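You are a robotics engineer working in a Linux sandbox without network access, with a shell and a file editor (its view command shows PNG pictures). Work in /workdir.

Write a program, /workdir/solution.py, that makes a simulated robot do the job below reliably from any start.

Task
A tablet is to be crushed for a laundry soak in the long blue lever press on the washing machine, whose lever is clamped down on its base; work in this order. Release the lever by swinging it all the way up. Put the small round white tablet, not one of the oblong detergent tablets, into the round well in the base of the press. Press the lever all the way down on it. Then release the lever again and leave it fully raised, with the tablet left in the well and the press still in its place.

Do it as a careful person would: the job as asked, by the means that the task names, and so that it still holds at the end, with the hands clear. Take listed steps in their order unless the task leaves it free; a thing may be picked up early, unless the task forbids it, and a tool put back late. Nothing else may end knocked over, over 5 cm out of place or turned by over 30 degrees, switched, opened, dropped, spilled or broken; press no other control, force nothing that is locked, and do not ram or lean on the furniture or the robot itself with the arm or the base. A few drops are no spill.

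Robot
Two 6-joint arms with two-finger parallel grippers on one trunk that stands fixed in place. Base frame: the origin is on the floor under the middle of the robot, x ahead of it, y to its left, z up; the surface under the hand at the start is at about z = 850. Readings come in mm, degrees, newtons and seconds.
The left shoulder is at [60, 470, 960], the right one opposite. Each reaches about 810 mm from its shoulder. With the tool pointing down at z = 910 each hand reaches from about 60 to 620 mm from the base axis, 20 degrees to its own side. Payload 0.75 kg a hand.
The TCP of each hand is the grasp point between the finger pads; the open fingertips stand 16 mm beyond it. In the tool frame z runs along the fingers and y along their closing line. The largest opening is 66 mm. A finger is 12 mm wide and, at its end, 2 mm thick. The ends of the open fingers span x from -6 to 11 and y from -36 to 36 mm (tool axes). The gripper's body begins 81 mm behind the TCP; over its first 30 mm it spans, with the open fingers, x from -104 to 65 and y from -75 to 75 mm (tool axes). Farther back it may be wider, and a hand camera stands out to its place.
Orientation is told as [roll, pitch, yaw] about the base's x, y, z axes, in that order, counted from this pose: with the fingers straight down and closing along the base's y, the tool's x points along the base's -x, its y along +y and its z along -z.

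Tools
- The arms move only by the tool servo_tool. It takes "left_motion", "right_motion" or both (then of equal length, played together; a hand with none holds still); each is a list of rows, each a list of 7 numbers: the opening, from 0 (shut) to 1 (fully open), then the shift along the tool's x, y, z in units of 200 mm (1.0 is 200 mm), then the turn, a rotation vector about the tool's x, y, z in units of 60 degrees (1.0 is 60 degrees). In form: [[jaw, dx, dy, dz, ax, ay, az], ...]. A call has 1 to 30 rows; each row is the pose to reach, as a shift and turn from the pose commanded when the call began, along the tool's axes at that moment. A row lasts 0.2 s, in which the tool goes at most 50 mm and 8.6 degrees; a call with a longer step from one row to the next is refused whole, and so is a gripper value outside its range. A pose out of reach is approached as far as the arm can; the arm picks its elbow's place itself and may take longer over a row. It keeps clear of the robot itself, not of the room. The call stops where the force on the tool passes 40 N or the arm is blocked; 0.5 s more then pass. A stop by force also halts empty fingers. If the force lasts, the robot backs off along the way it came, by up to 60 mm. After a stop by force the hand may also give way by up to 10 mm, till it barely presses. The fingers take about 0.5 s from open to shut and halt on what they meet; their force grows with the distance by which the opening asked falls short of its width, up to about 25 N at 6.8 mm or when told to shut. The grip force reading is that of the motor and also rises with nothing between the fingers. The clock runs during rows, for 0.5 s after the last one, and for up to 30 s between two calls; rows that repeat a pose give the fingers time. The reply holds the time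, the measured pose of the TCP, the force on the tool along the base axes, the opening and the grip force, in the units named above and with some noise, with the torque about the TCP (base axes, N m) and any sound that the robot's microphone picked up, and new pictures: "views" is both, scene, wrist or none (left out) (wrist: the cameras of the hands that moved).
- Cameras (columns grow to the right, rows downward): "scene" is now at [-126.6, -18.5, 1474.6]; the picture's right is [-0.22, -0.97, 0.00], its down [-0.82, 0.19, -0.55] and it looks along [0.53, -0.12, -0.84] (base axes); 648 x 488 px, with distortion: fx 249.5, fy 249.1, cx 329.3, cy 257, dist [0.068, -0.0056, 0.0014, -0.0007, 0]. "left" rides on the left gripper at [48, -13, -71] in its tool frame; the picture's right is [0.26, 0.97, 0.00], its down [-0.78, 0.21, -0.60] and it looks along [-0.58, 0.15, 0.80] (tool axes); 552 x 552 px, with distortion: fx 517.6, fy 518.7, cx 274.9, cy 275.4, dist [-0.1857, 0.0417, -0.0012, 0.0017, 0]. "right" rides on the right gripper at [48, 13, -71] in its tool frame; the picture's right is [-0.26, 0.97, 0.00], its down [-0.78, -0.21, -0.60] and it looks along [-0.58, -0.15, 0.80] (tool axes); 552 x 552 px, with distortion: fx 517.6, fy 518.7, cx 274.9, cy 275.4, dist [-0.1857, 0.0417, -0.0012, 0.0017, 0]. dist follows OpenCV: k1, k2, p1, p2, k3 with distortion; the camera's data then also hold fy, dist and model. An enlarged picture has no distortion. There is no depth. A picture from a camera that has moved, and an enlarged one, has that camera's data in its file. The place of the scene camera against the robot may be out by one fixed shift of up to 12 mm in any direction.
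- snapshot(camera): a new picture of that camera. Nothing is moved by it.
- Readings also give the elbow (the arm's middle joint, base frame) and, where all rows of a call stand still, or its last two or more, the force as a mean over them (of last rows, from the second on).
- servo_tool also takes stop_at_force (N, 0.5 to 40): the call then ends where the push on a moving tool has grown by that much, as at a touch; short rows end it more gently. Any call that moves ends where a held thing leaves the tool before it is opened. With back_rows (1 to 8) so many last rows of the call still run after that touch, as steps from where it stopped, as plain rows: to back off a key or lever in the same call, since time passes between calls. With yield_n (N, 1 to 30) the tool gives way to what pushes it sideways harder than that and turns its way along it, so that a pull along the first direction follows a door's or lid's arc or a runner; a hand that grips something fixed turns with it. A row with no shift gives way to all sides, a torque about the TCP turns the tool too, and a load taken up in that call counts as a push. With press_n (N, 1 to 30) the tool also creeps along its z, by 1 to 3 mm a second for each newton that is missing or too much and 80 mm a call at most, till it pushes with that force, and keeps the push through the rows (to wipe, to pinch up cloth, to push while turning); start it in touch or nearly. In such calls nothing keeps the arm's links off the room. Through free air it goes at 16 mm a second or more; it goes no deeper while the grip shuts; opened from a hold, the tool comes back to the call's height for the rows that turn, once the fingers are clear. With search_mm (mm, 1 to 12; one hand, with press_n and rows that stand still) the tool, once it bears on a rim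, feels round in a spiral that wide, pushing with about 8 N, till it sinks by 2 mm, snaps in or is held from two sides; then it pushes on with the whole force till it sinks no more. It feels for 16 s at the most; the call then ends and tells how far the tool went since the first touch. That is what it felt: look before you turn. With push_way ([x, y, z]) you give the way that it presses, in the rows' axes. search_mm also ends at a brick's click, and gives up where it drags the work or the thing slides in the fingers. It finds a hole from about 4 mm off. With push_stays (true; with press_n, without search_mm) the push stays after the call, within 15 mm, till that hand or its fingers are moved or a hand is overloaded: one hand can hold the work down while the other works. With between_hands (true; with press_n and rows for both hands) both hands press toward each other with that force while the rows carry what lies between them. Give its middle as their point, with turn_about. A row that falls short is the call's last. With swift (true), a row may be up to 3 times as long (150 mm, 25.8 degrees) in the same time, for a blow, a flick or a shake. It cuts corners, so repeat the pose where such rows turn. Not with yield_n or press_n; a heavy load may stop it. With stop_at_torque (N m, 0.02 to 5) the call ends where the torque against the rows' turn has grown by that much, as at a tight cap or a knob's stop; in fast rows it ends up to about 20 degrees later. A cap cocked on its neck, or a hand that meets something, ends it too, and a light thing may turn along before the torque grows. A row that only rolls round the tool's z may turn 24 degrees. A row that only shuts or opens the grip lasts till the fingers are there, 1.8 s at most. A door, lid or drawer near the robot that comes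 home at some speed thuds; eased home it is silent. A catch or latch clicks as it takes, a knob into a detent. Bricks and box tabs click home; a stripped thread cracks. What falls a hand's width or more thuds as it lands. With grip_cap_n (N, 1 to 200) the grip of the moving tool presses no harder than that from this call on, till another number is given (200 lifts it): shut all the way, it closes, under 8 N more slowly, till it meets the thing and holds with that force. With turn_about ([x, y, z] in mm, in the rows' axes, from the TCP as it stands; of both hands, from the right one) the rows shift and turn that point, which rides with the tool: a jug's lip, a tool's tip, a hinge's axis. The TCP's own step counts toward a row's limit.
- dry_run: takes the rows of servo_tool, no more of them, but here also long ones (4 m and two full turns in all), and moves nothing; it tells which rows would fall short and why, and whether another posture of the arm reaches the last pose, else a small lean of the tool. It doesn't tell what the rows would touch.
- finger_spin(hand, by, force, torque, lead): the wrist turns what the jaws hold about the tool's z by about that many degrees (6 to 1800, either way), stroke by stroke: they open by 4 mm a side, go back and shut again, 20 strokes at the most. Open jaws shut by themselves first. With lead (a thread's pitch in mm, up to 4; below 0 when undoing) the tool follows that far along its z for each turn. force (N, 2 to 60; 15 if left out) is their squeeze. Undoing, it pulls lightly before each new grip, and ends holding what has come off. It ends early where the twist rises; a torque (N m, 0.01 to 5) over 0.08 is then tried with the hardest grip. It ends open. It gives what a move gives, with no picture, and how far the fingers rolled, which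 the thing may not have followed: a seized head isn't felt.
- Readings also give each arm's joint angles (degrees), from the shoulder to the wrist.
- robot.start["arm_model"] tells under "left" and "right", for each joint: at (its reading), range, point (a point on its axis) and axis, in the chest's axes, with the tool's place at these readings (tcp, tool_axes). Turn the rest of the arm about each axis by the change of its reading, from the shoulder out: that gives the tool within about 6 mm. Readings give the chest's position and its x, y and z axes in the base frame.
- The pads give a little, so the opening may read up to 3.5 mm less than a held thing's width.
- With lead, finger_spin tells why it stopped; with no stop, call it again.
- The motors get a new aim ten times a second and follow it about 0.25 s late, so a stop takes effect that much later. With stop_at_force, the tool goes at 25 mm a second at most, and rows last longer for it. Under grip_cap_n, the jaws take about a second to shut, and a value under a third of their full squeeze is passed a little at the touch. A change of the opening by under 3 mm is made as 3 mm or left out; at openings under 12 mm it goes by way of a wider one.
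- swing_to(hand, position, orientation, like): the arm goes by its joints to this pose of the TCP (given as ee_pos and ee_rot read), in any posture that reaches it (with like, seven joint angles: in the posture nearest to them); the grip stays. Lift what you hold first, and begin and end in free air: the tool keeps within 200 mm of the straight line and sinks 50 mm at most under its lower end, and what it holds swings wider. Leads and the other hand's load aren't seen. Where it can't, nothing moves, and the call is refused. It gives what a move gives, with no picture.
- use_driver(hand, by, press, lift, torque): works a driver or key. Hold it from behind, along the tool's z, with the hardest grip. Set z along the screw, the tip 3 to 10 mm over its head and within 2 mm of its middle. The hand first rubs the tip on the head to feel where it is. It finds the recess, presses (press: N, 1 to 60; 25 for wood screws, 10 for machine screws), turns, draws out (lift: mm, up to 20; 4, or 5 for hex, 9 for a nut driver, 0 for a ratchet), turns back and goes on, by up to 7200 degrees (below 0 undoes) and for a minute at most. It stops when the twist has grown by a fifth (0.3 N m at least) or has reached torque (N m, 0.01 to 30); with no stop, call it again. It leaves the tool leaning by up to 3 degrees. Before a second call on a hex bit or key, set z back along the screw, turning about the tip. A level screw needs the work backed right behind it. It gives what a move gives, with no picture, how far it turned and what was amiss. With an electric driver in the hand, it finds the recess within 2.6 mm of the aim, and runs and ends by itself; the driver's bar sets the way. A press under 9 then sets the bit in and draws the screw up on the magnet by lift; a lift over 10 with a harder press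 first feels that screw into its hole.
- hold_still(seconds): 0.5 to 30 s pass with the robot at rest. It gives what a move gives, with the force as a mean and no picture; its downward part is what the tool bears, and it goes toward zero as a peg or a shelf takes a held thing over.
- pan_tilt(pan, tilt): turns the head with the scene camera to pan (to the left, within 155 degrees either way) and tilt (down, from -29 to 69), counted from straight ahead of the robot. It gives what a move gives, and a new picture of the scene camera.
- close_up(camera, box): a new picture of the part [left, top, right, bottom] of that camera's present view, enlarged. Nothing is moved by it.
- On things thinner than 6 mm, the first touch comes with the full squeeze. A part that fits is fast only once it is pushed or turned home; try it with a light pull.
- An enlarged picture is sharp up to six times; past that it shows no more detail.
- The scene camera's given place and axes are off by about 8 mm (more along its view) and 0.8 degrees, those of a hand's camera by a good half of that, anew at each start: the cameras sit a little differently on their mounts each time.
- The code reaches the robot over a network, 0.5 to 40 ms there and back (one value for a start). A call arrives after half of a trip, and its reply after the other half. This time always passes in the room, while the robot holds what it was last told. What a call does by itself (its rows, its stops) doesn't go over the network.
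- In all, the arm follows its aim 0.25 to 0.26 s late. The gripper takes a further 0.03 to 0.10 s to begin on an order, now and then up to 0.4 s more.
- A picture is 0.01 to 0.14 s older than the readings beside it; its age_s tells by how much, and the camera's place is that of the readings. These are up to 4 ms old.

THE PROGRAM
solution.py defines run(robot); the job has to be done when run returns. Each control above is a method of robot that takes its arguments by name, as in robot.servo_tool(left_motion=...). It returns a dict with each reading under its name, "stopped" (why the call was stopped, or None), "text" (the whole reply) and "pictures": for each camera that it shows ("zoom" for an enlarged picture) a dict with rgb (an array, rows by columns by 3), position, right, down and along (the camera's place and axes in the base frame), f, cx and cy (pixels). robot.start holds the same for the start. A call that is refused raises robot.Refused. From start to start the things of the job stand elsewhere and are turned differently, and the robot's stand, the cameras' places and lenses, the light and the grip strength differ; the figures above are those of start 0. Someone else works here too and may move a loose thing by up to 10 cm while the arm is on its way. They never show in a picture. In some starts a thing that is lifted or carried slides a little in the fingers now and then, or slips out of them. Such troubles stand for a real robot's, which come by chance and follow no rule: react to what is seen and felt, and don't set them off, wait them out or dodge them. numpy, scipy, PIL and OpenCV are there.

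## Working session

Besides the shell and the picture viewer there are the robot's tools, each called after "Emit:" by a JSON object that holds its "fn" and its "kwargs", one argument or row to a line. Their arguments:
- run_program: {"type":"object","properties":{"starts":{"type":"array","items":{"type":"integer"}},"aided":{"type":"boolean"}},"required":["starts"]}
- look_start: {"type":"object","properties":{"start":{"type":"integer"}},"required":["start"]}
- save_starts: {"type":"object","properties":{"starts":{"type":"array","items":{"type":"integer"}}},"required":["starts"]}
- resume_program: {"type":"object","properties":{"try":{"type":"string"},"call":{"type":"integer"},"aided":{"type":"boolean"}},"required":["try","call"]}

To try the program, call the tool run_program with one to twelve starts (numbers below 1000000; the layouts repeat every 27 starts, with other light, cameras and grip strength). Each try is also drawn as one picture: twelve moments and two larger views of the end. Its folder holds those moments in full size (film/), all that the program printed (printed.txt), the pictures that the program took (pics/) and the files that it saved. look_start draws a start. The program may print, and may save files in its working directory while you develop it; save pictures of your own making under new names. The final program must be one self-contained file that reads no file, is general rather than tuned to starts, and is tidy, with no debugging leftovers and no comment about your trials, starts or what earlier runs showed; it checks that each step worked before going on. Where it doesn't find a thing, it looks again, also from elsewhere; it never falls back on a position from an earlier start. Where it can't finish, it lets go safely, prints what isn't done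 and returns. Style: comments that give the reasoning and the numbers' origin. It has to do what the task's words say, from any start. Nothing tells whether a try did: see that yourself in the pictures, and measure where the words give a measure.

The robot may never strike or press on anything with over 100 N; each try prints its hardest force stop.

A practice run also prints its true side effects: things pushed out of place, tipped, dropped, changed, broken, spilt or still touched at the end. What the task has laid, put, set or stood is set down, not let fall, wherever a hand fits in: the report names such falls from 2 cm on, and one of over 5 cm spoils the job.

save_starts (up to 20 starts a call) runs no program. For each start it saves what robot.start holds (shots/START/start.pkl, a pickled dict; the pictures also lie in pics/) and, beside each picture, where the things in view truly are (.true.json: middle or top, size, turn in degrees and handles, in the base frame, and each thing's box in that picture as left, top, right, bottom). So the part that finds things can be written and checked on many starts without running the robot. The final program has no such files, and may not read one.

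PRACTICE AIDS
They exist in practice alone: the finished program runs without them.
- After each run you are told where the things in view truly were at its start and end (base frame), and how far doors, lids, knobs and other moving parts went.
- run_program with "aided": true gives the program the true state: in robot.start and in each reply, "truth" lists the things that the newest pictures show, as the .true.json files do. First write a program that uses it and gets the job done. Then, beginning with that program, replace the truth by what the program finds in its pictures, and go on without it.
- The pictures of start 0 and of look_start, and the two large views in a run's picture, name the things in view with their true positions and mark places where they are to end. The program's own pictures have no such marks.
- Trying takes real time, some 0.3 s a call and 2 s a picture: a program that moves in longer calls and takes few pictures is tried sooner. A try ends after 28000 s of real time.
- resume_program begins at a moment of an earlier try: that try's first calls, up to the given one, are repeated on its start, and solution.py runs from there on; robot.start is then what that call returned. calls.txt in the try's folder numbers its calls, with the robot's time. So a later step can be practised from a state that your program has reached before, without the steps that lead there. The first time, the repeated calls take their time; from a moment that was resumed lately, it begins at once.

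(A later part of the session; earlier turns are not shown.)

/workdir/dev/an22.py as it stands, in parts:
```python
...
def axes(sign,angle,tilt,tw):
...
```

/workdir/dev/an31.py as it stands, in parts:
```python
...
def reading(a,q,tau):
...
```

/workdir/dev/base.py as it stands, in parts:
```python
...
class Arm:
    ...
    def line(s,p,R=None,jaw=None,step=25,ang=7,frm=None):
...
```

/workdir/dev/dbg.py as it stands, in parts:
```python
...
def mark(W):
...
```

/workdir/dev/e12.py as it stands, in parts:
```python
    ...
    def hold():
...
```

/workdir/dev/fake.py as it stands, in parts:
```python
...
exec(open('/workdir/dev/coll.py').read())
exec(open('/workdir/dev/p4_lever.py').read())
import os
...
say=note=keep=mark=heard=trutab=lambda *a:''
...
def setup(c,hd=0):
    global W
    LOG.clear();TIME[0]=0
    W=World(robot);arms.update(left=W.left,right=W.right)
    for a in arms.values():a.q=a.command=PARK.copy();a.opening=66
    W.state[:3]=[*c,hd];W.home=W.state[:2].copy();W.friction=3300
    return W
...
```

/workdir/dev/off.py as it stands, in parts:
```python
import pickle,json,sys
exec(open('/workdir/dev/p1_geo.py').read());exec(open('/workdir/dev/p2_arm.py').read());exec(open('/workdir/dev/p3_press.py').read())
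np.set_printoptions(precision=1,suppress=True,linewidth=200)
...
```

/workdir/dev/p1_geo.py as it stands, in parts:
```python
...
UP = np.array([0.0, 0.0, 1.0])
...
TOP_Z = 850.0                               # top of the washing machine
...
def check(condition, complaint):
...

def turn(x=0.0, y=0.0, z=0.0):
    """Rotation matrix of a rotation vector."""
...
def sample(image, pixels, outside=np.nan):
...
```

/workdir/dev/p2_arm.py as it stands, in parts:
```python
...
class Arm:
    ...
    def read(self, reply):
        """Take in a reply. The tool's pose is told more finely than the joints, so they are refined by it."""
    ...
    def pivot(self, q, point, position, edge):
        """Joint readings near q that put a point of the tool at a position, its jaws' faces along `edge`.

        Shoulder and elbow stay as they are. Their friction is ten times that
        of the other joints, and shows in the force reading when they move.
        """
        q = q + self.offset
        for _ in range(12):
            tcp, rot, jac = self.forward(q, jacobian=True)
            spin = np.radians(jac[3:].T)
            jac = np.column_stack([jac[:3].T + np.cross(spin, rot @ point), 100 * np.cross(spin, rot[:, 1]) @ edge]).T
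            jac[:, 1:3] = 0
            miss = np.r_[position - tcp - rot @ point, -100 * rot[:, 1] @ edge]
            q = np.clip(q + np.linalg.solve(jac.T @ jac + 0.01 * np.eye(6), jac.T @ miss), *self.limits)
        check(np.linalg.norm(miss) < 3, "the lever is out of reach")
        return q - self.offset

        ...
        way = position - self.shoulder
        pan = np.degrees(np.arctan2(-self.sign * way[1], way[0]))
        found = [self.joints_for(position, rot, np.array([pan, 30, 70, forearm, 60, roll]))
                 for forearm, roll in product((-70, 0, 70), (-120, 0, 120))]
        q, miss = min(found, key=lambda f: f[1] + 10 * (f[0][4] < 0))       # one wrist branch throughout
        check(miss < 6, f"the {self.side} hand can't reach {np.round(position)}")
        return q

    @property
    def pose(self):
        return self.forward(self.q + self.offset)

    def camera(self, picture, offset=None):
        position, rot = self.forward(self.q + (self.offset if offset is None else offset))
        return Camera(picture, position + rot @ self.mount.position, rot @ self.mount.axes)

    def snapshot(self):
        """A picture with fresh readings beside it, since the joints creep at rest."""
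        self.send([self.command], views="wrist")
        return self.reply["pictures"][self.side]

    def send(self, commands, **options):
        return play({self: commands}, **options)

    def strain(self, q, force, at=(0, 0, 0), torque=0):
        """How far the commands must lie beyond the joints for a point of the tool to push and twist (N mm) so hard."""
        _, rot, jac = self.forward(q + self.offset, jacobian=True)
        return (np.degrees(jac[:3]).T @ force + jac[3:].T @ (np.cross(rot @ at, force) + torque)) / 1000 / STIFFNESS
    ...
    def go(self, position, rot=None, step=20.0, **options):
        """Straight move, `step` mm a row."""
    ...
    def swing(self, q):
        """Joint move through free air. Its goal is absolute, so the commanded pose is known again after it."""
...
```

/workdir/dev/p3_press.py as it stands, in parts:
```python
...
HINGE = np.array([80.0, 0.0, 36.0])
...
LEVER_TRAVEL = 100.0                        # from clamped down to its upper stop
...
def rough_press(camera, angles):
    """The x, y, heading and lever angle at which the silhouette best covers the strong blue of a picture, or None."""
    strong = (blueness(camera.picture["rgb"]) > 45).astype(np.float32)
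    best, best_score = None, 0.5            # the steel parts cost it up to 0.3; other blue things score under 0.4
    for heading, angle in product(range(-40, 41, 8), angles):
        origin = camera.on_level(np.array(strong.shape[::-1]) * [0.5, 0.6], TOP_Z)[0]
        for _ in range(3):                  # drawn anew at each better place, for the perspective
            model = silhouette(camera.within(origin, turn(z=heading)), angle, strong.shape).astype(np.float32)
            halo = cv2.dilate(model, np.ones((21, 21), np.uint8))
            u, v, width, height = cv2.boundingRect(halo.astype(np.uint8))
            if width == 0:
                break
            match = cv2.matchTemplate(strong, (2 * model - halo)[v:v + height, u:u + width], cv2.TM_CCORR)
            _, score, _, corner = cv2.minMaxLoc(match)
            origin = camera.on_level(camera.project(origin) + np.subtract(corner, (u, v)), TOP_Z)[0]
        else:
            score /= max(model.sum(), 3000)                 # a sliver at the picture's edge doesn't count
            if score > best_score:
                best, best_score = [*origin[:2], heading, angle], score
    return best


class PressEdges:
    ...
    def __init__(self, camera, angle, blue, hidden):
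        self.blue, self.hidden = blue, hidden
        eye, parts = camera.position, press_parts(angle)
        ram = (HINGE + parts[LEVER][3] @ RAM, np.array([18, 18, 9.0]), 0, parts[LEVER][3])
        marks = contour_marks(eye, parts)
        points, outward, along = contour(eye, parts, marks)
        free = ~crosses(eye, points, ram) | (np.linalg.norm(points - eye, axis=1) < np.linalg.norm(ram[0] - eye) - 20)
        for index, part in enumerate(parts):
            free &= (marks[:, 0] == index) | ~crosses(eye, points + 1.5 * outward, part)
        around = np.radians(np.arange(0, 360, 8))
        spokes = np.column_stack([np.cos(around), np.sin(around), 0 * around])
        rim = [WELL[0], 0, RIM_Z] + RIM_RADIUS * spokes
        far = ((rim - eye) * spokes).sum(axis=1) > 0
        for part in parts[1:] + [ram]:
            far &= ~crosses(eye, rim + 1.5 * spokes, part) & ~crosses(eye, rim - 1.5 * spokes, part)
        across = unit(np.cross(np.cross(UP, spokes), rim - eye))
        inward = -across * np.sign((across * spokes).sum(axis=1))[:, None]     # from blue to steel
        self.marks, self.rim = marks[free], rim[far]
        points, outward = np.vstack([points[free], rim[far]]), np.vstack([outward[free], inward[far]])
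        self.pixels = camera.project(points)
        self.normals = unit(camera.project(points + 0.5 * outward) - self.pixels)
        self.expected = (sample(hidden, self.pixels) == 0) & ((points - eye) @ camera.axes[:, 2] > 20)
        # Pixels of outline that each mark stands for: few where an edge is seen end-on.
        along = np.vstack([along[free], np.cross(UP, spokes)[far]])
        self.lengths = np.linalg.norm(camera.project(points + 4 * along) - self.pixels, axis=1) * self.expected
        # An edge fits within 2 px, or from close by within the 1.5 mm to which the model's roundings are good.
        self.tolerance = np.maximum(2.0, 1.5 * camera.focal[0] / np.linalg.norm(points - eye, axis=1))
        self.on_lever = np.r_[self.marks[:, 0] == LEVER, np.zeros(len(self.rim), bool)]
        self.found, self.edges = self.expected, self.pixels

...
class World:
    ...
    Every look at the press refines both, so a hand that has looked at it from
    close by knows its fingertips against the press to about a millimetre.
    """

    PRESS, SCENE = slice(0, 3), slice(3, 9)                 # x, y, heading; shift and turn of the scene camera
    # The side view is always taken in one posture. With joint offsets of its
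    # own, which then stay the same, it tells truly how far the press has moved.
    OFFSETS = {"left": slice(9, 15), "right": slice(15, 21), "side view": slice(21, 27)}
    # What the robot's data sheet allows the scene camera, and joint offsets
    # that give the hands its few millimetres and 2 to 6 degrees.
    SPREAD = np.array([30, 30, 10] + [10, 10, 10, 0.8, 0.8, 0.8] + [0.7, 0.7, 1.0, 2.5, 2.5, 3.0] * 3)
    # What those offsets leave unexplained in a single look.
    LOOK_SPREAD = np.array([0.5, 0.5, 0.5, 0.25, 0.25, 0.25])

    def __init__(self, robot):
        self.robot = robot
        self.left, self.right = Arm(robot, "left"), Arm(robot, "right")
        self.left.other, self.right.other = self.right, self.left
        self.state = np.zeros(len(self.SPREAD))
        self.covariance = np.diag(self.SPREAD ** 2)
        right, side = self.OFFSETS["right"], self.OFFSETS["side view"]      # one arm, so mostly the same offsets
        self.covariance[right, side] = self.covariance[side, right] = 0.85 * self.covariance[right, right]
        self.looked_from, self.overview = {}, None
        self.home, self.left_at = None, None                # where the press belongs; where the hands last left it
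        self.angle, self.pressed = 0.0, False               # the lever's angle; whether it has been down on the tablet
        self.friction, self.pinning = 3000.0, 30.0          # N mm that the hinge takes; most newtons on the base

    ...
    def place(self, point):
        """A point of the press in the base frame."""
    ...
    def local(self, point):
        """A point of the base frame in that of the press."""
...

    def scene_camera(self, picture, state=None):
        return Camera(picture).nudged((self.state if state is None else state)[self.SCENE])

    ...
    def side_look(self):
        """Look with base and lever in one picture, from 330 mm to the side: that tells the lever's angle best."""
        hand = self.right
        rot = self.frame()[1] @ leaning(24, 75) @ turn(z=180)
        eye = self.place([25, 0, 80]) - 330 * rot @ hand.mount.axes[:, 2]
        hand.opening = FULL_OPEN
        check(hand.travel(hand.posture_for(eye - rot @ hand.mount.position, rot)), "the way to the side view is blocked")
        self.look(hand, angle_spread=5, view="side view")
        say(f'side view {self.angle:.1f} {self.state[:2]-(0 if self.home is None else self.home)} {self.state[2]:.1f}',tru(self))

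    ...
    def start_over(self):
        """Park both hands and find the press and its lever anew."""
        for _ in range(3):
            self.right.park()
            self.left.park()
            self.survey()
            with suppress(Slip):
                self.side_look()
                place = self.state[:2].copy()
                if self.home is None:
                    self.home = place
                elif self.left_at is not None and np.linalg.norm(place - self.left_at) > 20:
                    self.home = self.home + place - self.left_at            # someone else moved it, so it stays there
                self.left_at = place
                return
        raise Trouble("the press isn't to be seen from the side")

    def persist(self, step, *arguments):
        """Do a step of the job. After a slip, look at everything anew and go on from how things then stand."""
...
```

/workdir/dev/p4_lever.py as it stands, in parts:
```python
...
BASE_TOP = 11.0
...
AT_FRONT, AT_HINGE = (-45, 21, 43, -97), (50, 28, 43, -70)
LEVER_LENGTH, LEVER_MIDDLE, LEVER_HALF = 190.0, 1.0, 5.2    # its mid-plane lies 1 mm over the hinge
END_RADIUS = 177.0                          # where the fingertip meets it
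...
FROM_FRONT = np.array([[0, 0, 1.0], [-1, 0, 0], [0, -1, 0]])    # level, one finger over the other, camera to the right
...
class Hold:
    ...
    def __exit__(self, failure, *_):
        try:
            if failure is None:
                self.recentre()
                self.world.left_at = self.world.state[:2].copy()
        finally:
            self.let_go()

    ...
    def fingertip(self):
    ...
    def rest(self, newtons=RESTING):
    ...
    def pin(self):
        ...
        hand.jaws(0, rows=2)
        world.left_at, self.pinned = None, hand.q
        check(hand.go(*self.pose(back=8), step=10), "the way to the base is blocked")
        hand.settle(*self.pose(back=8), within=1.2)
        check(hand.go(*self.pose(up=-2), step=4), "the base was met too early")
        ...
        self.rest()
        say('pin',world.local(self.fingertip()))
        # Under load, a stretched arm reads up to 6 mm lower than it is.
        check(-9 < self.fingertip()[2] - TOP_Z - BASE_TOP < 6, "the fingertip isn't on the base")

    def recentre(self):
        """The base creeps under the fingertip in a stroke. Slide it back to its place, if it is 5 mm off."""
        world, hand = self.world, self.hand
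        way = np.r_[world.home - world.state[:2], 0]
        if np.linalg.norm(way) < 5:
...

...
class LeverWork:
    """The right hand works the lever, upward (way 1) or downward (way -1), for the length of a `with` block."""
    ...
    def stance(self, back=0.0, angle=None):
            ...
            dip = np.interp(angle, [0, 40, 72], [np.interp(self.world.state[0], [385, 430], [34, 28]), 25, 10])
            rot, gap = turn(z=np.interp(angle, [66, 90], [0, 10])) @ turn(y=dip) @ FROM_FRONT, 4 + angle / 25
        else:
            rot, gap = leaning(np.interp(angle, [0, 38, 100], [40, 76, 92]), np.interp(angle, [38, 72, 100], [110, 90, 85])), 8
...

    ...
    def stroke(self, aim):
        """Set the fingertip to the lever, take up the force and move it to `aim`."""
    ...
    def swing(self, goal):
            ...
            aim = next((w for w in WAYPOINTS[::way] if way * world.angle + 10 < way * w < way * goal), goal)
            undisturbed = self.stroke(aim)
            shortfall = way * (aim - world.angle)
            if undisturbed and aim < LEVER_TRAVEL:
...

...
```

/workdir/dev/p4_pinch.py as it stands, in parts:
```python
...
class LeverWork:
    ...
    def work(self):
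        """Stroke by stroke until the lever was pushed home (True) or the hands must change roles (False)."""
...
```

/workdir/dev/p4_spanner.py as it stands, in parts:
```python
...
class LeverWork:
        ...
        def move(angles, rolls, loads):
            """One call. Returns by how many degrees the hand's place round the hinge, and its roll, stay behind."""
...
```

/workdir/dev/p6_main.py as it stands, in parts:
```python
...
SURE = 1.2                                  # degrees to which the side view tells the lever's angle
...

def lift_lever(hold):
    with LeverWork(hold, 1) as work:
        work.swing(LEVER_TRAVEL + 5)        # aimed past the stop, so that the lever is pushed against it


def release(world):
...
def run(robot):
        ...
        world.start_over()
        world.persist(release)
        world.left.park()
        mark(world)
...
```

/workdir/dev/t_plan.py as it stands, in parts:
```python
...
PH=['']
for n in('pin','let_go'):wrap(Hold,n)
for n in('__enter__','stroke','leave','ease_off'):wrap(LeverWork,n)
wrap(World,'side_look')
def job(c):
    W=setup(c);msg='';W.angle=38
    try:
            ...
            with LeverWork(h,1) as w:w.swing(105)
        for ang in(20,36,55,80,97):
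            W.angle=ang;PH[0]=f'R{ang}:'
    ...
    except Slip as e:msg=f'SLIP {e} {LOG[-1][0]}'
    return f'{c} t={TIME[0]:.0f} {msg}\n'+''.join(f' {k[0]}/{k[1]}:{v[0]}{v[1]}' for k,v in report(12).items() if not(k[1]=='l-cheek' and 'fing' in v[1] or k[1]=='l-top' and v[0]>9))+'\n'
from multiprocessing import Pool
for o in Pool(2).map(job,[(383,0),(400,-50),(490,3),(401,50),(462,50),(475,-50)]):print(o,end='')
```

View /tmp/m.png

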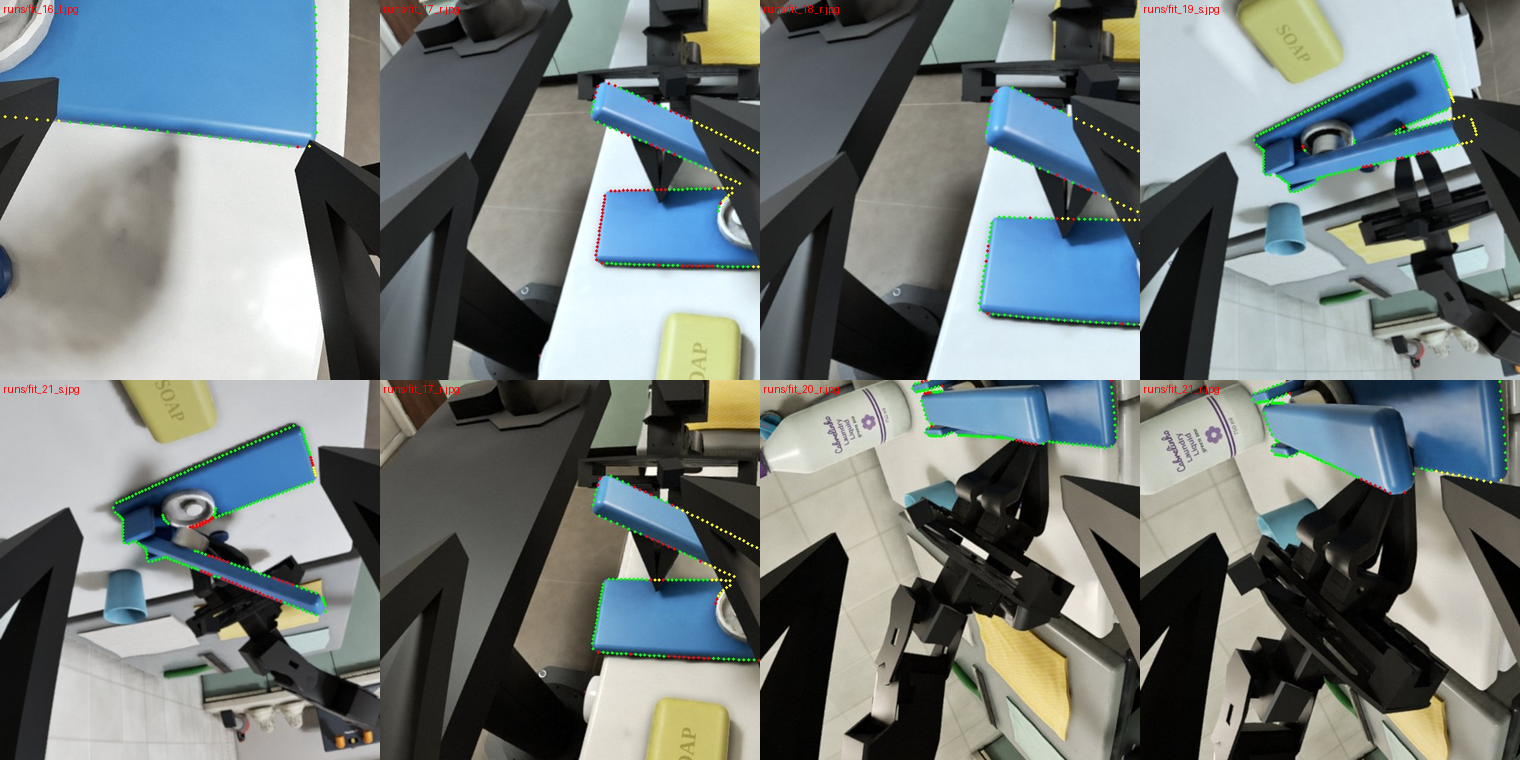

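```bash
cd /workdir/dev; cat > ed.py <<'E'
def sub(f,*pairs):
    s=open(f).read()
    for a,b in zip(pairs[::2],pairs[1::2]):
        assert s.count(a)==1,(s.count(a),a)
        s=s.replace(a,b)
    open(f,'w').write(s)
E
python - <<'E'
from ed import sub
sub('p3_press.py',
'''        self.expected = (sample(hidden, self.pixels) == 0) & ((points - eye) @ camera.axes[:, 2] > 20)
''','''        self.expected = ((sample(hidden, self.pixels) == 0) & (sample(hidden, self.pixels + 5 * self.normals) == 0)
                         & ((points - eye) @ camera.axes[:, 2] > 20))
''',
'''    # What the robot's data sheet allows''','''    HOME = slice(27, 29)                    # where the press belongs; this too is known better with every look
    # What the robot's data sheet allows''',
"[0.7, 0.7, 1.0, 2.5, 2.5, 3.0] * 3)","[0.7, 0.7, 1.0, 2.5, 2.5, 3.0] * 3 + [1, 1])",
'''        self.home, self.left_at = None, None                # where the press belongs; where the hands last left it
''','''        self.left_astray = None             # how far from home the hands left the press; None while they move it
''',
'''    def scene_camera(self''','''    @property
    def astray(self):
        return self.state[:2] - self.state[self.HOME]

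    def set_home(self):
        """The press belongs where it is now: that part of the state becomes a copy of its place, errors and all."""
        copy = np.r_[:self.HOME.start, 0, 1]
        self.state, self.covariance = self.state[copy], self.covariance[np.ix_(copy, copy)]
        self.covariance[self.HOME, self.HOME] += 0.1 * np.eye(2)
        self.left_astray = np.zeros(2)

    def scene_camera(self''',
'''{self.state[:2]-(0 if self.home is None else self.home)}''','{self.astray}',
'''                place = self.state[:2].copy()
                if self.home is None:
                    self.home = place
                elif self.left_at is not None and np.linalg.norm(place - self.left_at) > 20:
                    self.home = self.home + place - self.left_at            # someone else moved it, so it stays there
                self.left_at = place
                return
''','''                if self.left_astray is not None and np.linalg.norm(self.astray - self.left_astray) > 20:
                    self.set_home()         # someone else has moved it, so that is its place now
                self.left_astray = self.astray
                return
''')
sub('p2_arm.py',
'''        Shoulder and elbow stay as they are. Their friction is ten times that
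        of the other joints, and shows in the force reading when they move.
        """
        q = q + self.offset
        for _ in range(12):
''','''        Shoulder and elbow stay as they are, until the wrist is nearly straight. Their
        friction is ten times that of the other joints, and shows in the force reading.
        """
        q, rested = q + self.offset, [1, 2] if q[4] > 25 else [4]
        for _ in range(12):
''',
"            jac[:, 1:3] = 0\n","            jac[:, rested] = 0\n")
sub('p4_lever.py',
'''LEVER_LENGTH, LEVER_MIDDLE''','''# Pushed level, the press would turn about a pin beside the lever; once that is out of the way, the pin goes in line.
IN_LINE = (-55, 2, 43, -97)
LEVER_LENGTH, LEVER_MIDDLE''',
"self.world.left_at = self.world.state[:2].copy()","self.world.left_astray = self.world.astray",
'''        world.left_at, self.pinned = None, hand.q
        check(hand.go(*self.pose(back=8), step=10), "the way to the base is blocked")
''','''        world.left_astray, self.pinned = None, hand.q
        self.bear_down()

    def step_to(self, spot):
        self.rest(0)
        check(self.hand.go(self.hand.pose[0] + 7 * UP), "the way to the base is blocked")
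        self.spot = spot
        self.bear_down()

    def bear_down(self):
        hand = self.hand
        check(hand.go(*self.pose(back=8), step=10), "the way to the base is blocked")
''',
"say('pin',world.local(self.fingertip()))","say('pin',self.world.local(self.fingertip()))",
"# Under load, a stretched arm reads up to 6 mm lower than it is.","# The looks leave the height of a stretched arm up to 6 mm out, mostly too low.",
"check(-9 < self.fingertip()[2] - TOP_Z - BASE_TOP < 6,","check(-9 < self.fingertip()[2] - TOP_Z - BASE_TOP < 7,",
"way = np.r_[world.home - world.state[:2], 0]","way = np.r_[-world.astray, 0]",
'''            rot, gap = turn(z=np.interp(angle, [66, 90], [0, 10])) @ turn(y=dip) @ FROM_FRONT, 4 + angle / 25
''','''            # The last stroke swings the hand 35 degrees to the left, so it starts as far right as the arm's length allows.
            right = np.interp(np.linalg.norm((self.world.place(HINGE) - self.hand.shoulder)[:2]), [650, 700], [12, 0])
            heading = np.interp(angle, [50, 66, 90], [0, -right, 10 - right])
            rot, gap = turn(z=heading) @ turn(y=dip) @ FROM_FRONT, 4 + angle / 25
''',
'''            undisturbed = self.stroke(aim)
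''','''            if way > 0 and world.angle > 60:
                self.hold.step_to(IN_LINE)
            undisturbed = self.stroke(aim)
''')
sub('p6_main.py',
'''    with LeverWork(hold, 1) as work:
        work.swing(LEVER_TRAVEL + 5)        # aimed past the stop, so that the lever is pushed against it
''','''    for _ in range(3):
        with LeverWork(hold, 1) as work:
            work.swing(LEVER_TRAVEL + 5)    # aimed past the stop, so that the lever is pushed against it
        if hold.world.angle > LEVER_TRAVEL + 0.3:           # at its stop, the side view reads 101
            return
        hold.recentre()
    check(hold.world.angle > LEVER_TRAVEL - SURE, "the lever isn't all the way up")
''',
'''        lift_lever(hold)
    check(world.angle > LEVER_TRAVEL - SURE, "the lever isn't all the way up")


def press''','''        lift_lever(hold)


def press''',
'''        lift_lever(hold)
    check(world.angle > LEVER_TRAVEL - SURE, "the lever isn't all the way up")


def run''','''        lift_lever(hold)


def run''',
"        world.persist(release)\n","        world.set_home()\n        mark(world)\n        world.persist(release)\n")
sub('fake.py',"W.home=W.state[:2].copy()","W.set_home()")
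sub('t_plan.py',"for n in('pin','let_go')","for n in('pin','let_go','step_to')","for ang in(20,36,55,80,97)","for ang in(55,64,80,97)","def job(c):\n    W=setup(c)","def job(c):\n    W=setup(c[:2],c[2])",
"[(383,0),(400,-50),(490,3),(401,50),(462,50),(475,-50)]","[(383,0,0),(400,-50,0),(490,3,0),(401,50,0),(462,50,0),(475,-50,0),(475,-50,12),(462,50,10)]")
E
sed -i 's/report(12)/report(20)/; s/if not(k\[1\]==/if k[1] in("hands","l-lever","r-limit","l-limit","r-rtable") and not(k[1]==/' t_plan.py; python t_plan.py
```

```text
(383, 0, 0) t=290 
 D:pin/l-lever:9cam /l-lever:19fing-1 D:ease_o/l-lever:13fing-1 U:ease_o/l-lever:9cam
(400, -50, 0) t=294 
 D:pin/l-lever:9cam /l-lever:19fing-1 D:ease_o/l-lever:13fing-1 U:ease_o/l-lever:9cam
(490, 3, 0) t=292 
 D:pin/l-lever:9cam /l-lever:19fing-1 D:ease_o/l-lever:13fing-1 U:ease_o/l-lever:9cam
(401, 50, 0) t=286 
 D:pin/l-lever:9cam /l-lever:19fing-1 D:ease_o/l-lever:13fing-1 U:ease_o/l-lever:9cam
(462, 50, 0) t=288 
 D:pin/l-lever:9cam /l-lever:19fing-1 D:ease_o/l-lever:13fing-1 U:ease_o/l-lever:9cam
(475, -50, 0) t=294 
 D:pin/l-lever:9cam /l-lever:19fing-1 D:ease_o/l-lever:13fing-1 U:ease_o/l-lever:9cam
(475, -50, 12) t=296 
 D:pin/l-lever:9cam /l-lever:19fing-1 D:ease_o/l-lever:13fing-1 U:ease_o/l-lever:9cam U:stroke105/hands:15brk R55:stroke105/hands:15brk R64:stroke105/hands:9brk
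(462, 50, 10) t=292 
 D:pin/l-lever:9cam /l-lever:19fing-1 D:ease_o/l-lever:13fing-1 U:ease_o/l-lever:9cam R97:stroke105/r-limit:12j2 R97:ease_o/r-limit:12j2
```

```bash
cd /workdir/dev; ./mk.sh p1_geo.py p2_arm.py p3_press.py p4_lever.py p5_tablet.py p6_main.py dbg.py; python -c "import ast;ast.parse(open('/workdir/solution.py').read())"
cat > /workdir/lg.sh <<'E'
#!/bin/bash
# compact log: drops the small pressing steps
for d in "$@"; do echo "## $d"; sed 's/  *$//' /workdir/runs/$d/printed.txt | awk '{l[NR]=$0} END{for(i=1;i<=NR;i++){ if(l[i]~/^>([0-9]|1[0-9])\./ && l[i+1]~/^>([0-9]|1[0-9])\./) continue; print l[i]}}' | cut -c1-150; done
E
chmod +x /workdir/lg.sh
```

```text
(no output)
```

Emit:
{"fn": "run_program", "kwargs": {
  "starts": [16,12,4],
  "aided": true
}}

```text
start 16: the program ran to its end; ended at 412 s after 300 calls; force stops 1, the hardest at 40 N; side effects: none; picture: runs/089_start16/film.png
truly, at the start (base frame, mm): crusher lever middle [472.0, -50.0, 885.0], turned to 0.0 degrees (shut -100.0, open 0.0); tablet middle [465.0, -170.0, 879.0], turned 90.0 degrees; pill crusher top [505.0, -50.0, 863.0], turned -90.0 degrees; gall soap bar middle [465.0, -170.0, 863.0], turned 90.0 degrees; button middle [485.0, 50.0, 852.0], turned 90.0 degrees; pill crusher middle [475.0, -50.0, 872.0], turned -90.0 degrees; washing machine program dial middle [299.0, -115.0, 776.0], turned to -0.0 degrees (shut 0.0, open 315.0); washing machine soap drawer middle [390.0, 66.0, 770.0], slid to 0.0 (shut 0.0, open 200.0); washing machine power button middle [307.0, -270.0, 760.0], slid to -0.0 (shut 0.0, open 2.0); sponge middle [500.0, -330.0, 866.0]; tumble dryer start button middle [287.0, 255.0, 760.0], slid to -0.0 (shut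 0.0, open 2.0)
truly, at the end (base frame, mm): crusher lever middle [570.0, -43.0, 968.0], turned to -99.4 degrees (shut -100.0, open 0.0); tablet middle [505.0, -49.0, 869.0], turned 102.0 degrees; pill crusher top [508.0, -48.0, 863.0], turned -85.0 degrees; sponge middle [500.0, -330.0, 866.0]; cleaning cloth middle [468.0, 352.0, 853.0], its own corners [[579.0, 238.0, 854.0], [584.0, 455.0, 853.0], [364.0, 462.0, 854.0], [359.0, 244.0, 853.0]], 100% lying open; gall soap bar middle [466.0, -168.0, 863.0], turned 90.0 degrees; pill crusher middle [478.0, -50.0, 872.0], turned -85.0 degrees; button middle [485.0, 50.0, 852.0], turned 90.0 degrees; dosing cup middle [635.0, 90.0, 880.0], turned 90.0 degrees; washing machine power button middle [307.0, -270.0, 760.0], slid to -0.0 (shut 0.0, open 2.0); washing machine start button middle [307.0, -375.0, 760.0], slid to -0.0 (shut 0.0, open 2.0); bottle cap middle [735.0, -30.0, 1063.0], turned -90.0 degrees; spray bottle trigger middle [842.0, -313.0, 1075.0], turned to -0.0 degrees (shut 0.0, open 20.0); tumble dryer start button middle [287.0, 255.0, 760.0], slid to -0.0 (shut 0.0, open 2.0); tumble dryer power button middle [287.0, 360.0, 760.0], slid to -0.0 (shut 0.0, open 2.0); detergent tablet middle [734.0, -280.0, 861.0], turned 102.0 degrees
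truly, parts that move: crusher lever turns from -100 (shut) to 0 (open) degrees: 0 at the start, -100 to 0 on the way, -99.4 at the end; washing machine program dial turns from 0 (shut) to 315 (open) degrees: -0 at the start, -0 to -0 on the way, -0 at the end; washing machine soap drawer slides from 0 (shut) to 200 (open) mm: 0 at the start, 0 to 0 on the way, 0 at the end; washing machine power button slides from 0 (shut) to 2 (open) mm: -0 at the start, -0 to -0 on the way, -0 at the end; tumble dryer start button slides from 0 (shut) to 2 (open) mm: -0 at the start, -0 to -0 on the way, -0 at the end; tumble dryer power button slides from 0 (shut) to 2 (open) mm: -0 at the start, -0 to -0 on the way, -0 at the end; washing machine start button slides from 0 (shut) to 2 (open) mm: -0 at the start, -0 to -0 on the way, -0 at the end; spray bottle trigger turns from 0 (shut) to 20 (open) degrees: -0 at the start, -0 to -0 on the way, -0 at the end
25,29 L-12.1 P476,-51/1 
>11.9 felt 13.16 f3415 H[ 0.1 -0.   0. ] F23,29 L-11.3 P476,-51/1 
>11.2 felt 12.67 f3415 H[0. 0. 0.] F26,29 L-10.9 P476,-51/1 
>10.5 felt 11.79 f3415 H[0. 0. 0.] F21,29 L-10.0 P476,-51/1 
>9.8 felt 11.48 f3415 H[-0.1 -0.  -0.1] F22,29 L-9.7 P476,-51/1 
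>9.1 felt 11.28 f3415 H[0. 0. 0.] F25,29 L-9.6 P476,-51/1 
side view 9.8 [-1.2 -0.6] 0.3 L-9.6 P477,-51/1
>38.0 felt 36.69 f3415 H[ 0.6 -1.4  2.5] F23,28 L-35.6 P479,-53/2/T1 
>72.0 felt 71.96 f3761 H[-3.2 -2.6  0.4] F25,27 L-67.9 P490,-54/7 
pin [-54.3   1.7  11.9]
>105.0 felt 102.36 f3770 H[-1.4  0.7 -0.1] F29,31 L-97.1 P493,-57/8 
side view 98.6 [15.7 -9.7] 4.0 L-97.4 P493,-60/5
drag [-15.7   9.7] [-15.6  10.9  -0. ] L-97.4 P477,-53/3
pin [-53.8   2.2  11.6]
>105.0 felt 102.20 f3770 H[3.8 3.2 0.3] F25,32 L-99.2 P492,-45/5 
side view 100.4 [14.3  4.7] 2.9 L-99.4 P492,-46/4
drag [-14.3  -4.7] [-14.5  -4.6  -0.3] L-99.4 P478,-50/5
[290] seat 0.63 [27.  -0.4 19. ] T[505.0, -49.0, 869.0]/0 L-99.4 P478,-50/5
done

start 12: the program ran to its end; ended at 337 s after 248 calls; force stops 0; side effects: none; picture: runs/089_start12/film.png
truly, at the start (base frame, mm): crusher lever middle [471.0, 0.0, 885.0], turned to 0.0 degrees (shut -100.0, open 0.0); tablet middle [464.0, -120.0, 879.0], turned 90.0 degrees; pill crusher top [504.0, 0.0, 863.0], turned -90.0 degrees; gall soap bar middle [464.0, -120.0, 863.0], turned 90.0 degrees; sponge middle [500.0, -280.0, 866.0]; button middle [484.0, 100.0, 852.0], turned 90.0 degrees; pill crusher middle [474.0, 0.0, 872.0], turned -90.0 degrees; washing machine program dial middle [299.0, -65.0, 776.0], turned to -0.0 degrees (shut 0.0, open 315.0); washing machine power button middle [307.0, -220.0, 760.0], slid to -0.0 (shut 0.0, open 2.0); washing machine soap drawer middle [390.0, 116.0, 770.0], slid to 0.0 (shut 0.0, open 200.0); washing machine start button middle [307.0, -325.0, 760.0], slid to -0.0 (shut 0.0, open 2.0); tumble dryer start button middle [287.0, 305.0, 760.0], slid to -0.0 (shut 0.0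, open 2.0)
truly, at the end (base frame, mm): crusher lever middle [570.0, 10.0, 968.0], turned to -100.0 degrees (shut -100.0, open 0.0); tablet middle [499.0, 3.0, 869.0], turned 102.0 degrees; pill crusher top [506.0, 4.0, 863.0], turned -85.0 degrees; sponge middle [500.0, -280.0, 866.0]; cleaning cloth middle [468.0, 402.0, 853.0], its own corners [[579.0, 288.0, 854.0], [584.0, 505.0, 853.0], [364.0, 512.0, 854.0], [359.0, 294.0, 853.0]], 100% lying open; gall soap bar middle [466.0, -119.0, 863.0], turned 90.0 degrees; button middle [484.0, 100.0, 852.0], turned 90.0 degrees; dosing cup middle [634.0, 140.0, 880.0], turned 90.0 degrees; spray bottle trigger middle [840.0, -263.0, 1075.0], turned to -0.0 degrees (shut 0.0, open 20.0); pill crusher middle [476.0, 2.0, 872.0], turned -85.0 degrees; bottle cap middle [734.0, 20.0, 1063.0], turned -90.0 degrees; washing machine soap drawer middle [390.0, 116.0, 770.0], slid to 0.0 (shut 0.0, open 200.0); detergent tablet middle [733.0, -230.0, 861.0], turned 102.0 degrees; face cloth middle [728.0, 402.0, 853.0], its own corners [[827.0, 298.0, 853.0], [833.0, 496.0, 854.0], [634.0, 502.0, 854.0], [628.0, 305.0, 854.0]], 100% lying open
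truly, parts that move: crusher lever turns from -100 (shut) to 0 (open) degrees: 0 at the start, -100 to 0 on the way, -100 at the end; washing machine program dial turns from 0 (shut) to 315 (open) degrees: -0 at the start, -0 to -0 on the way, -0 at the end; washing machine power button slides from 0 (shut) to 2 (open) mm: -0 at the start, -0 to -0 on the way, -0 at the end; washing machine soap drawer slides from 0 (shut) to 200 (open) mm: 0 at the start, 0 to 0 on the way, 0 at the end; washing machine start button slides from 0 (shut) to 2 (open) mm: -0 at the start, -0 to -0 on the way, -0 at the end; tumble dryer start button slides from 0 (shut) to 2 (open) mm: -0 at the start, -0 to -0 on the way, -0 at the end; tumble dryer power button slides from 0 (shut) to 2 (open) mm: -0 at the start, -0 to -0 on the way, -0 at the end; spray bottle trigger turns from 0 (shut) to 20 (open) degrees: -0 at the start, -0 to -0 on the way, -0 at the end
9 f2540 H[-0.  0.  0.] F15,31 L-14.4 P478,-2/2 
>12.7 felt 13.60 f2540 H[-0. -0. -0.] F19,31 L-12.7 P478,-2/2 
>12.0 felt 12.61 f2540 H[-0.   0.1 -0. ] F15,31 L-11.7 P478,-2/2 
>11.3 felt 12.07 f2540 H[ 0.  0. -0.] F18,31 L-11.1 P478,-2/2 
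>10.6 felt 11.46 f2540 H[ 0. -0. -0.] F19,31 L-10.5 P478,-2/2 
>9.9 felt 10.95 f2540 H[-0.1 -0.   0. ] F14,31 L-10.0 P478,-2/2 
>9.2 felt 10.33 f2540 H[0. 0. 0.] F20,30 L-9.3 P478,-2/2 
>8.5 felt 9.97 f2540 H[ 0.  -0.  -0.1] F17,30 L-9.0 P478,-2/2 
>7.8 felt 9.78 f2540 H[0. 0. 0.] F17,31 L-8.8 P478,-2/2 
side view 9.2 [ 2.6 -1.7] 2.7 L-9.0 P478,-2/2
>38.0 felt 36.91 f2540 H[ 0.3 -0.2 -0.6] F17,29 L-36.5 P478,-2/2 
>72.0 felt 71.11 f2826 H[ 0.6 -0.3 -0.7] F21,31 L-71.6 P479,-1/2 
pin [-52.9   0.3  12.9]
>105.0 felt 100.73 f3061 H[ 5.6  3.6 -0.9] F30,30 L-100.0 P490,2/7 
side view 101.1 [15.1  0.7] 5.9 L-100.0 P490,1/6
drag [-15.1  -0.7] [-13.9   0.2   0.2] L-100.0 P476,1/5
[238] seat 0.66 [22.5 -0.  19. ] T[499.0, 3.0, 869.0]/0 L-100.0 P476,2/5
done

start 4: the program ran to its end; ended at 333 s after 243 calls; force stops 0; side effects: none; picture: runs/089_start4/film.png
truly, at the start (base frame, mm): crusher lever middle [388.0, 0.0, 885.0], turned to 0.0 degrees (shut -100.0, open 0.0); tablet middle [381.0, -120.0, 879.0], turned 90.0 degrees; pill crusher top [421.0, 0.0, 863.0], turned -90.0 degrees; gall soap bar middle [381.0, -120.0, 863.0], turned 90.0 degrees; button middle [401.0, 100.0, 852.0], turned 90.0 degrees; pill crusher middle [391.0, 0.0, 872.0], turned -90.0 degrees; sponge middle [500.0, -280.0, 866.0]; bottle cap middle [651.0, 20.0, 1063.0], turned -90.0 degrees; washing machine program dial middle [299.0, -65.0, 776.0], turned to -0.0 degrees (shut 0.0, open 315.0); dosing cup middle [551.0, 140.0, 880.0], turned 90.0 degrees; washing machine power button middle [307.0, -220.0, 760.0], slid to -0.0 (shut 0.0, open 2.0); washing machine soap drawer middle [390.0, 116.0, 770.0], slid to 0.0 (shut 0.0, open 200.0); washing machine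 start button middle [307.0, -325.0, 760.0], slid to -0.0 (shut 0.0, open 2.0); laundry liquid bottle middle [651.0, 20.0, 959.0], turned -90.0 degrees
truly, at the end (base frame, mm): crusher lever middle [485.0, 5.0, 968.0], turned to -100.0 degrees (shut -100.0, open 0.0); tablet middle [415.0, 3.0, 869.0], turned 99.0 degrees; pill crusher top [421.0, 2.0, 863.0], turned -88.0 degrees; sponge middle [500.0, -280.0, 866.0]; cleaning cloth middle [468.0, 402.0, 853.0], its own corners [[579.0, 288.0, 854.0], [584.0, 505.0, 853.0], [364.0, 512.0, 854.0], [359.0, 294.0, 853.0]], 100% lying open; spray bottle trigger middle [758.0, -263.0, 1075.0], turned to -0.0 degrees (shut 0.0, open 20.0); dosing cup middle [551.0, 140.0, 880.0], turned 90.0 degrees; gall soap bar middle [382.0, -119.0, 863.0], turned 90.0 degrees; button middle [401.0, 100.0, 852.0], turned 90.0 degrees; bottle cap middle [651.0, 20.0, 1063.0], turned -90.0 degrees; detergent tablet middle [650.0, -230.0, 861.0], turned 102.0 degrees; spray bottle middle [751.0, -300.0, 985.0], turned -100.0 degrees; detergent tablet middle [650.0, -170.0, 861.0], turned 108.0 degrees; tablet tub middle [671.0, -200.0, 872.0], turned 90.0 degrees; detergent tablet middle [692.0, -230.0, 861.0], turned 90.0 degrees; washing machine start button middle [307.0, -325.0, 760.0], slid to -0.0 (shut 0.0, open 2.0)
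truly, parts that move: crusher lever turns from -100 (shut) to 0 (open) degrees: 0 at the start, -100 to 0 on the way, -100 at the end; washing machine program dial turns from 0 (shut) to 315 (open) degrees: -0 at the start, -0 to -0 on the way, -0 at the end; washing machine power button slides from 0 (shut) to 2 (open) mm: -0 at the start, -0 to -0 on the way, -0 at the end; washing machine soap drawer slides from 0 (shut) to 200 (open) mm: 0 at the start, 0 to 0 on the way, 0 at the end; washing machine start button slides from 0 (shut) to 2 (open) mm: -0 at the start, -0 to -0 on the way, -0 at the end; tumble dryer start button slides from 0 (shut) to 2 (open) mm: -0 at the start, -0 to -0 on the way, -0 at the end; spray bottle trigger turns from 0 (shut) to 20 (open) degrees: -0 at the start, -0 to -0 on the way, -0 at the end; tumble dryer power button slides from 0 (shut) to 2 (open) mm: -0 at the start, -0 to -0 on the way, -0 at the end
 L-38.4 P391,0/0
[149] pin [-45.2  19.9  13.7]
>19.0 felt 19.70 f2509 H[ 0.2  0.2 -0.1] F16,29 L-17.4 P393,-3/1 
>17.0 felt 17.52 f2509 H[0.  0.  0.1] F15,29 L-15.2 P393,-3/1 
>15.0 felt 14.86 f2509 H[-0. -0.  0.] F14,29 L-12.6 P393,-3/1 
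>13.0 felt 13.16 f2509 H[ 0.  0. -0.] F14,29 L-10.7 P393,-3/1 
>12.3 felt 12.16 f2509 H[0. 0. 0.] F14,28 L-9.9 P393,-3/1 
>11.6 felt 12.17 f2509 H[-0.  0. -0.] F14,28 L-9.8 P393,-3/1 
>10.9 felt 11.58 f2509 H[-0.  -0.  -0.1] F14,28 L-9.2 P393,-3/1 
>10.2 felt 11.53 f2509 H[ 0.  0. -0.] F16,29 L-9.1 P393,-3/1 
side view 9.4 [ 0.8 -2.6] 2.2 L-9.2 P393,-3/1
>38.0 felt 38.20 f2509 H[ 0.2  0.1 -0.1] F18,29 L-37.6 P393,-2/1 
>72.0 felt 71.78 f2455 H[0.6 0.2 0. ] F20,27 L-72.1 P393,-2/1 
pin [-53.2   1.7  13.8]
>105.0 felt 100.27 f2513 H[6.5 3.  0. ] F22,29 L-100.0 P403,-1/4 
side view 101.1 [11.8 -2. ] 3.7 L-100.0 P403,-2/3
drag [-11.8   2. ] [-12.2   3.2  -0.1] L-100.0 P391,1/2
[233] seat 0.52 [24.1  2.8 19. ] T[415.0, 3.0, 869.0]/0 L-100.0 P391,1/2
done
```

```bash
cd /workdir; ./lg.sh 089_start16 089_start12 089_start4
```

```text
## 089_start16
side view -0.2 [472.4 -36.5] 0.4 L0.0 P475,-50/0
[14] pin [-45.7  22.6   5.6]
>38.0 felt 36.42 f3000 H[-0.4 -0.4  0.4] F23,30 L-36.7 P475,-51/1
stopped in row 4 (left hand): the force on the tool passed its limit at 40
>72.0 felt 36.25 f3417 H[2.3 0.8 0. ] F7,1 L-37.1 P474,-48/1
>72.0 felt 70.36 f3417 H[ 0.4 -1.8  3.1] F33,34 L-69.9 P476,-50/3/T1
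pin [-56.7   2.9   4.3]
>105.0 felt 105.62 f3850 H[-6.3 -2.6  0.4] F30,32 L-100.0 P490,-52/4
side view 101.1 [14.9 -4.4] 1.6 L-100.0 P492,-55/2
drag [-14.9   4.4] [-16.8   5.1   0.4] L-100.0 P475,-51/2
[81] scene 0.78 [   2.1 -125.5   16. ]
sight 0.65 [  -9.4 -125.    29. ] [  -9.7 -125.4   29.3] T[465.0, -170.0, 879.0]/0
sight 0.72 [ -10.2 -124.9   29.3] [ -10.4 -125.3   30.7] T[465.0, -170.0, 879.0]/0
down 4 [-0.7  0.3  0.1] [0.5 0.9 9.7]
grip 16.7 10.5 [-0.3  0.3  0.6]
carry 16.7 T[466.0, -169.0, 887.0]/0
[104] carry 16.7 T[497.0, -44.0, 882.0]/1
down 4 [ 0.6 -1.8  0.5] [-6.1 -8.3  8.6]
seat 0.64 [26.5  0.  19. ] T[502.0, -50.0, 869.0]/0 L-100.0 P475,-51/1
[123] goal 9.289891941980484
pin [50.3 27.  12.6]
>72.0 felt 70.41 f3850 H[ 0.2 -0.5  0.4] F24,36 L-71.1 P475,-52/1
>38.0 felt 37.94 f3430 H[-0.5  0.2  0.3] F19,35 L-38.2 P473,-52/1
side view 38.2 [-4.1 -2.4] -0.7 L-37.7 P473,-52/1
[167] pin [-44.2  22.   12.8]
drag [4.5 2.3] [ 4.   2.2 -0.1] L-36.6 P477,-51/1
>9.1 felt 11.28 f3415 H[0. 0. 0.] F25,29 L-9.6 P476,-51/1
side view 9.8 [-1.2 -0.6] 0.3 L-9.6 P477,-51/1
>38.0 felt 36.69 f3415 H[ 0.6 -1.4  2.5] F23,28 L-35.6 P479,-53/2/T1
>72.0 felt 71.96 f3761 H[-3.2 -2.6  0.4] F25,27 L-67.9 P490,-54/7
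pin [-54.3   1.7  11.9]
>105.0 felt 102.36 f3770 H[-1.4  0.7 -0.1] F29,31 L-97.1 P493,-57/8
side view 98.6 [15.7 -9.7] 4.0 L-97.4 P493,-60/5
drag [-15.7   9.7] [-15.6  10.9  -0. ] L-97.4 P477,-53/3
pin [-53.8   2.2  11.6]
>105.0 felt 102.20 f3770 H[3.8 3.2 0.3] F25,32 L-99.2 P492,-45/5
side view 100.4 [14.3  4.7] 2.9 L-99.4 P492,-46/4
drag [-14.3  -4.7] [-14.5  -4.6  -0.3] L-99.4 P478,-50/5
[290] seat 0.63 [27.  -0.4 19. ] T[505.0, -49.0, 869.0]/0 L-99.4 P478,-50/5
done

## 089_start12
side view -0.2 [476.2   4.1] 0.5 L0.0 P474,0/0
[14] pin [-45.   21.5   8.4]
>38.0 felt 37.54 f3000 H[-0.5 -1.1 -0.6] F18,30 L-37.9 P474,-1/1
>72.0 felt 71.35 f3121 H[ 0.3 -0.4 -0.6] F21,29 L-72.5 P473,0/0
pin [-55.    1.9   8.5]
>105.0 felt 101.05 f3292 H[ 2.1  1.4 -0.6] F28,29 L-100.0 P484,4/4
side view 101.0 [10.6  2. ] 2.8 L-100.0 P485,2/2
drag [-10.6  -2. ] [-11.3  -1.3  -0. ] L-100.0 P473,1/2
[67] scene 0.77 [   3.4 -124.8   16. ]
sight 0.74 [ -10.6 -127.8   29. ] [ -10.7 -128.2   28.4] T[464.0, -120.0, 879.0]/0
sight 0.73 [ -11.7 -127.2   28.4] [ -11.4 -127.8   29.1] T[464.0, -120.0, 879.0]/0
down 4 [0.8 1.  0.4] [ 3.4  3.5 10.3]
grip 16.8 9.0 [0.7 1.4 1.1]
carry 16.8 T[464.0, -119.0, 886.0]/1
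[85] carry 16.8 T[497.0, 8.0, 884.0]/1
down 4 [0.8 0.6 0.8] [1.6 3.  9.1]
seat 0.62 [23.5  0.1 19. ] T[497.0, 2.0, 869.0]/0 L-100.0 P473,2/2
[103] goal 8.66964775692252
pin [50.8 28.6 11.8]
drag [6.1 0.8] [ 5.4  0.5 -0.1] L-99.9 P480,1/1
>72.0 felt 70.27 f3292 H[-0.6 -0.2 -0.8] F31,34 L-71.1 P478,1/1
>38.0 felt 36.88 f2836 H[ 0.2  0.1 -1. ] F13,31 L-37.1 P478,1/1
side view 36.9 [ 2.2 -0.3] 1.0 L-36.4 P478,1/1
[146] pin [-44.1  20.3  12.5]
>7.8 felt 9.78 f2540 H[0. 0. 0.] F17,31 L-8.8 P478,-2/2
side view 9.2 [ 2.6 -1.7] 2.7 L-9.0 P478,-2/2
>38.0 felt 36.91 f2540 H[ 0.3 -0.2 -0.6] F17,29 L-36.5 P478,-2/2
>72.0 felt 71.11 f2826 H[ 0.6 -0.3 -0.7] F21,31 L-71.6 P479,-1/2
pin [-52.9   0.3  12.9]
>105.0 felt 100.73 f3061 H[ 5.6  3.6 -0.9] F30,30 L-100.0 P490,2/7
side view 101.1 [15.1  0.7] 5.9 L-100.0 P490,1/6
drag [-15.1  -0.7] [-13.9   0.2   0.2] L-100.0 P476,1/5
[238] seat 0.66 [22.5 -0.  19. ] T[499.0, 3.0, 869.0]/0 L-100.0 P476,2/5
done

## 089_start4
side view 0.1 [395.9   7.1] 0.6 L0.0 P391,0/0
[14] pin [-45.4  21.5   9.3]
>38.0 felt 39.12 f3000 H[ 0.  -0.3 -0. ] F18,29 L-39.2 P391,0/0
>72.0 felt 72.23 f2705 H[ 0.4  0.7 -0. ] F19,29 L-72.9 P391,1/0
pin [-55.5   1.1   9.3]
>105.0 felt 102.02 f2643 H[3.9 2.2 0.1] F22,28 L-100.0 P403,3/2
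side view 101.1 [14.1  2.5] 2.2 L-100.0 P405,2/1
drag [-14.1  -2.5] [-15.2  -2.4  -0.2] L-100.0 P390,0/2
[67] scene 0.72 [   3.6 -123.4   16. ]
sight 0.72 [ -10.9 -123.9   16. ] [ -11.4 -125.7   24.6] T[381.0, -120.0, 879.0]/0
sight 0.73 [ -12.4 -124.7   24.6] [ -12.5 -125.3   27.1] T[381.0, -120.0, 879.0]/0
down 4 [-0.3  0.8  0.2] [-0.9 -1.8 10.2]
grip 17.0 8.0 [0.3 1.2 1. ]
carry 17.0 T[382.0, -119.0, 891.0]/0
[90] carry 17.0 T[417.0, 5.0, 886.0]/1
down 4 [ 0.1 -0.3  1.6] [-4.4 -5.4  9.3]
seat 0.67 [25.   1.6 19. ] T[415.0, 2.0, 869.0]/0 L-99.9 P390,1/2
[109] goal 8.975523210601738
pin [50.7 27.2 13.3]
drag [4.3 3.6] [ 3.5  3.5 -0. ] L-100.0 P395,1/1
>72.0 felt 70.65 f2643 H[-0.9 -1.  -0.2] F15,32 L-71.9 P393,1/0
>38.0 felt 38.84 f2287 H[-1.  -0.1 -0.1] F15,27 L-39.1 P391,0/0
side view 38.9 [-0.4 -0.6] 0.8 L-38.4 P391,0/0
[149] pin [-45.2  19.9  13.7]
>10.2 felt 11.53 f2509 H[ 0.  0. -0.] F16,29 L-9.1 P393,-3/1
side view 9.4 [ 0.8 -2.6] 2.2 L-9.2 P393,-3/1
>38.0 felt 38.20 f2509 H[ 0.2  0.1 -0.1] F18,29 L-37.6 P393,-2/1
>72.0 felt 71.78 f2455 H[0.6 0.2 0. ] F20,27 L-72.1 P393,-2/1
pin [-53.2   1.7  13.8]
>105.0 felt 100.27 f2513 H[6.5 3.  0. ] F22,29 L-100.0 P403,-1/4
side view 101.1 [11.8 -2. ] 3.7 L-100.0 P403,-2/3
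drag [-11.8   2. ] [-12.2   3.2  -0.1] L-100.0 P391,1/2
[233] seat 0.52 [24.1  2.8 19. ] T[415.0, 3.0, 869.0]/0 L-100.0 P391,1/2
done
```

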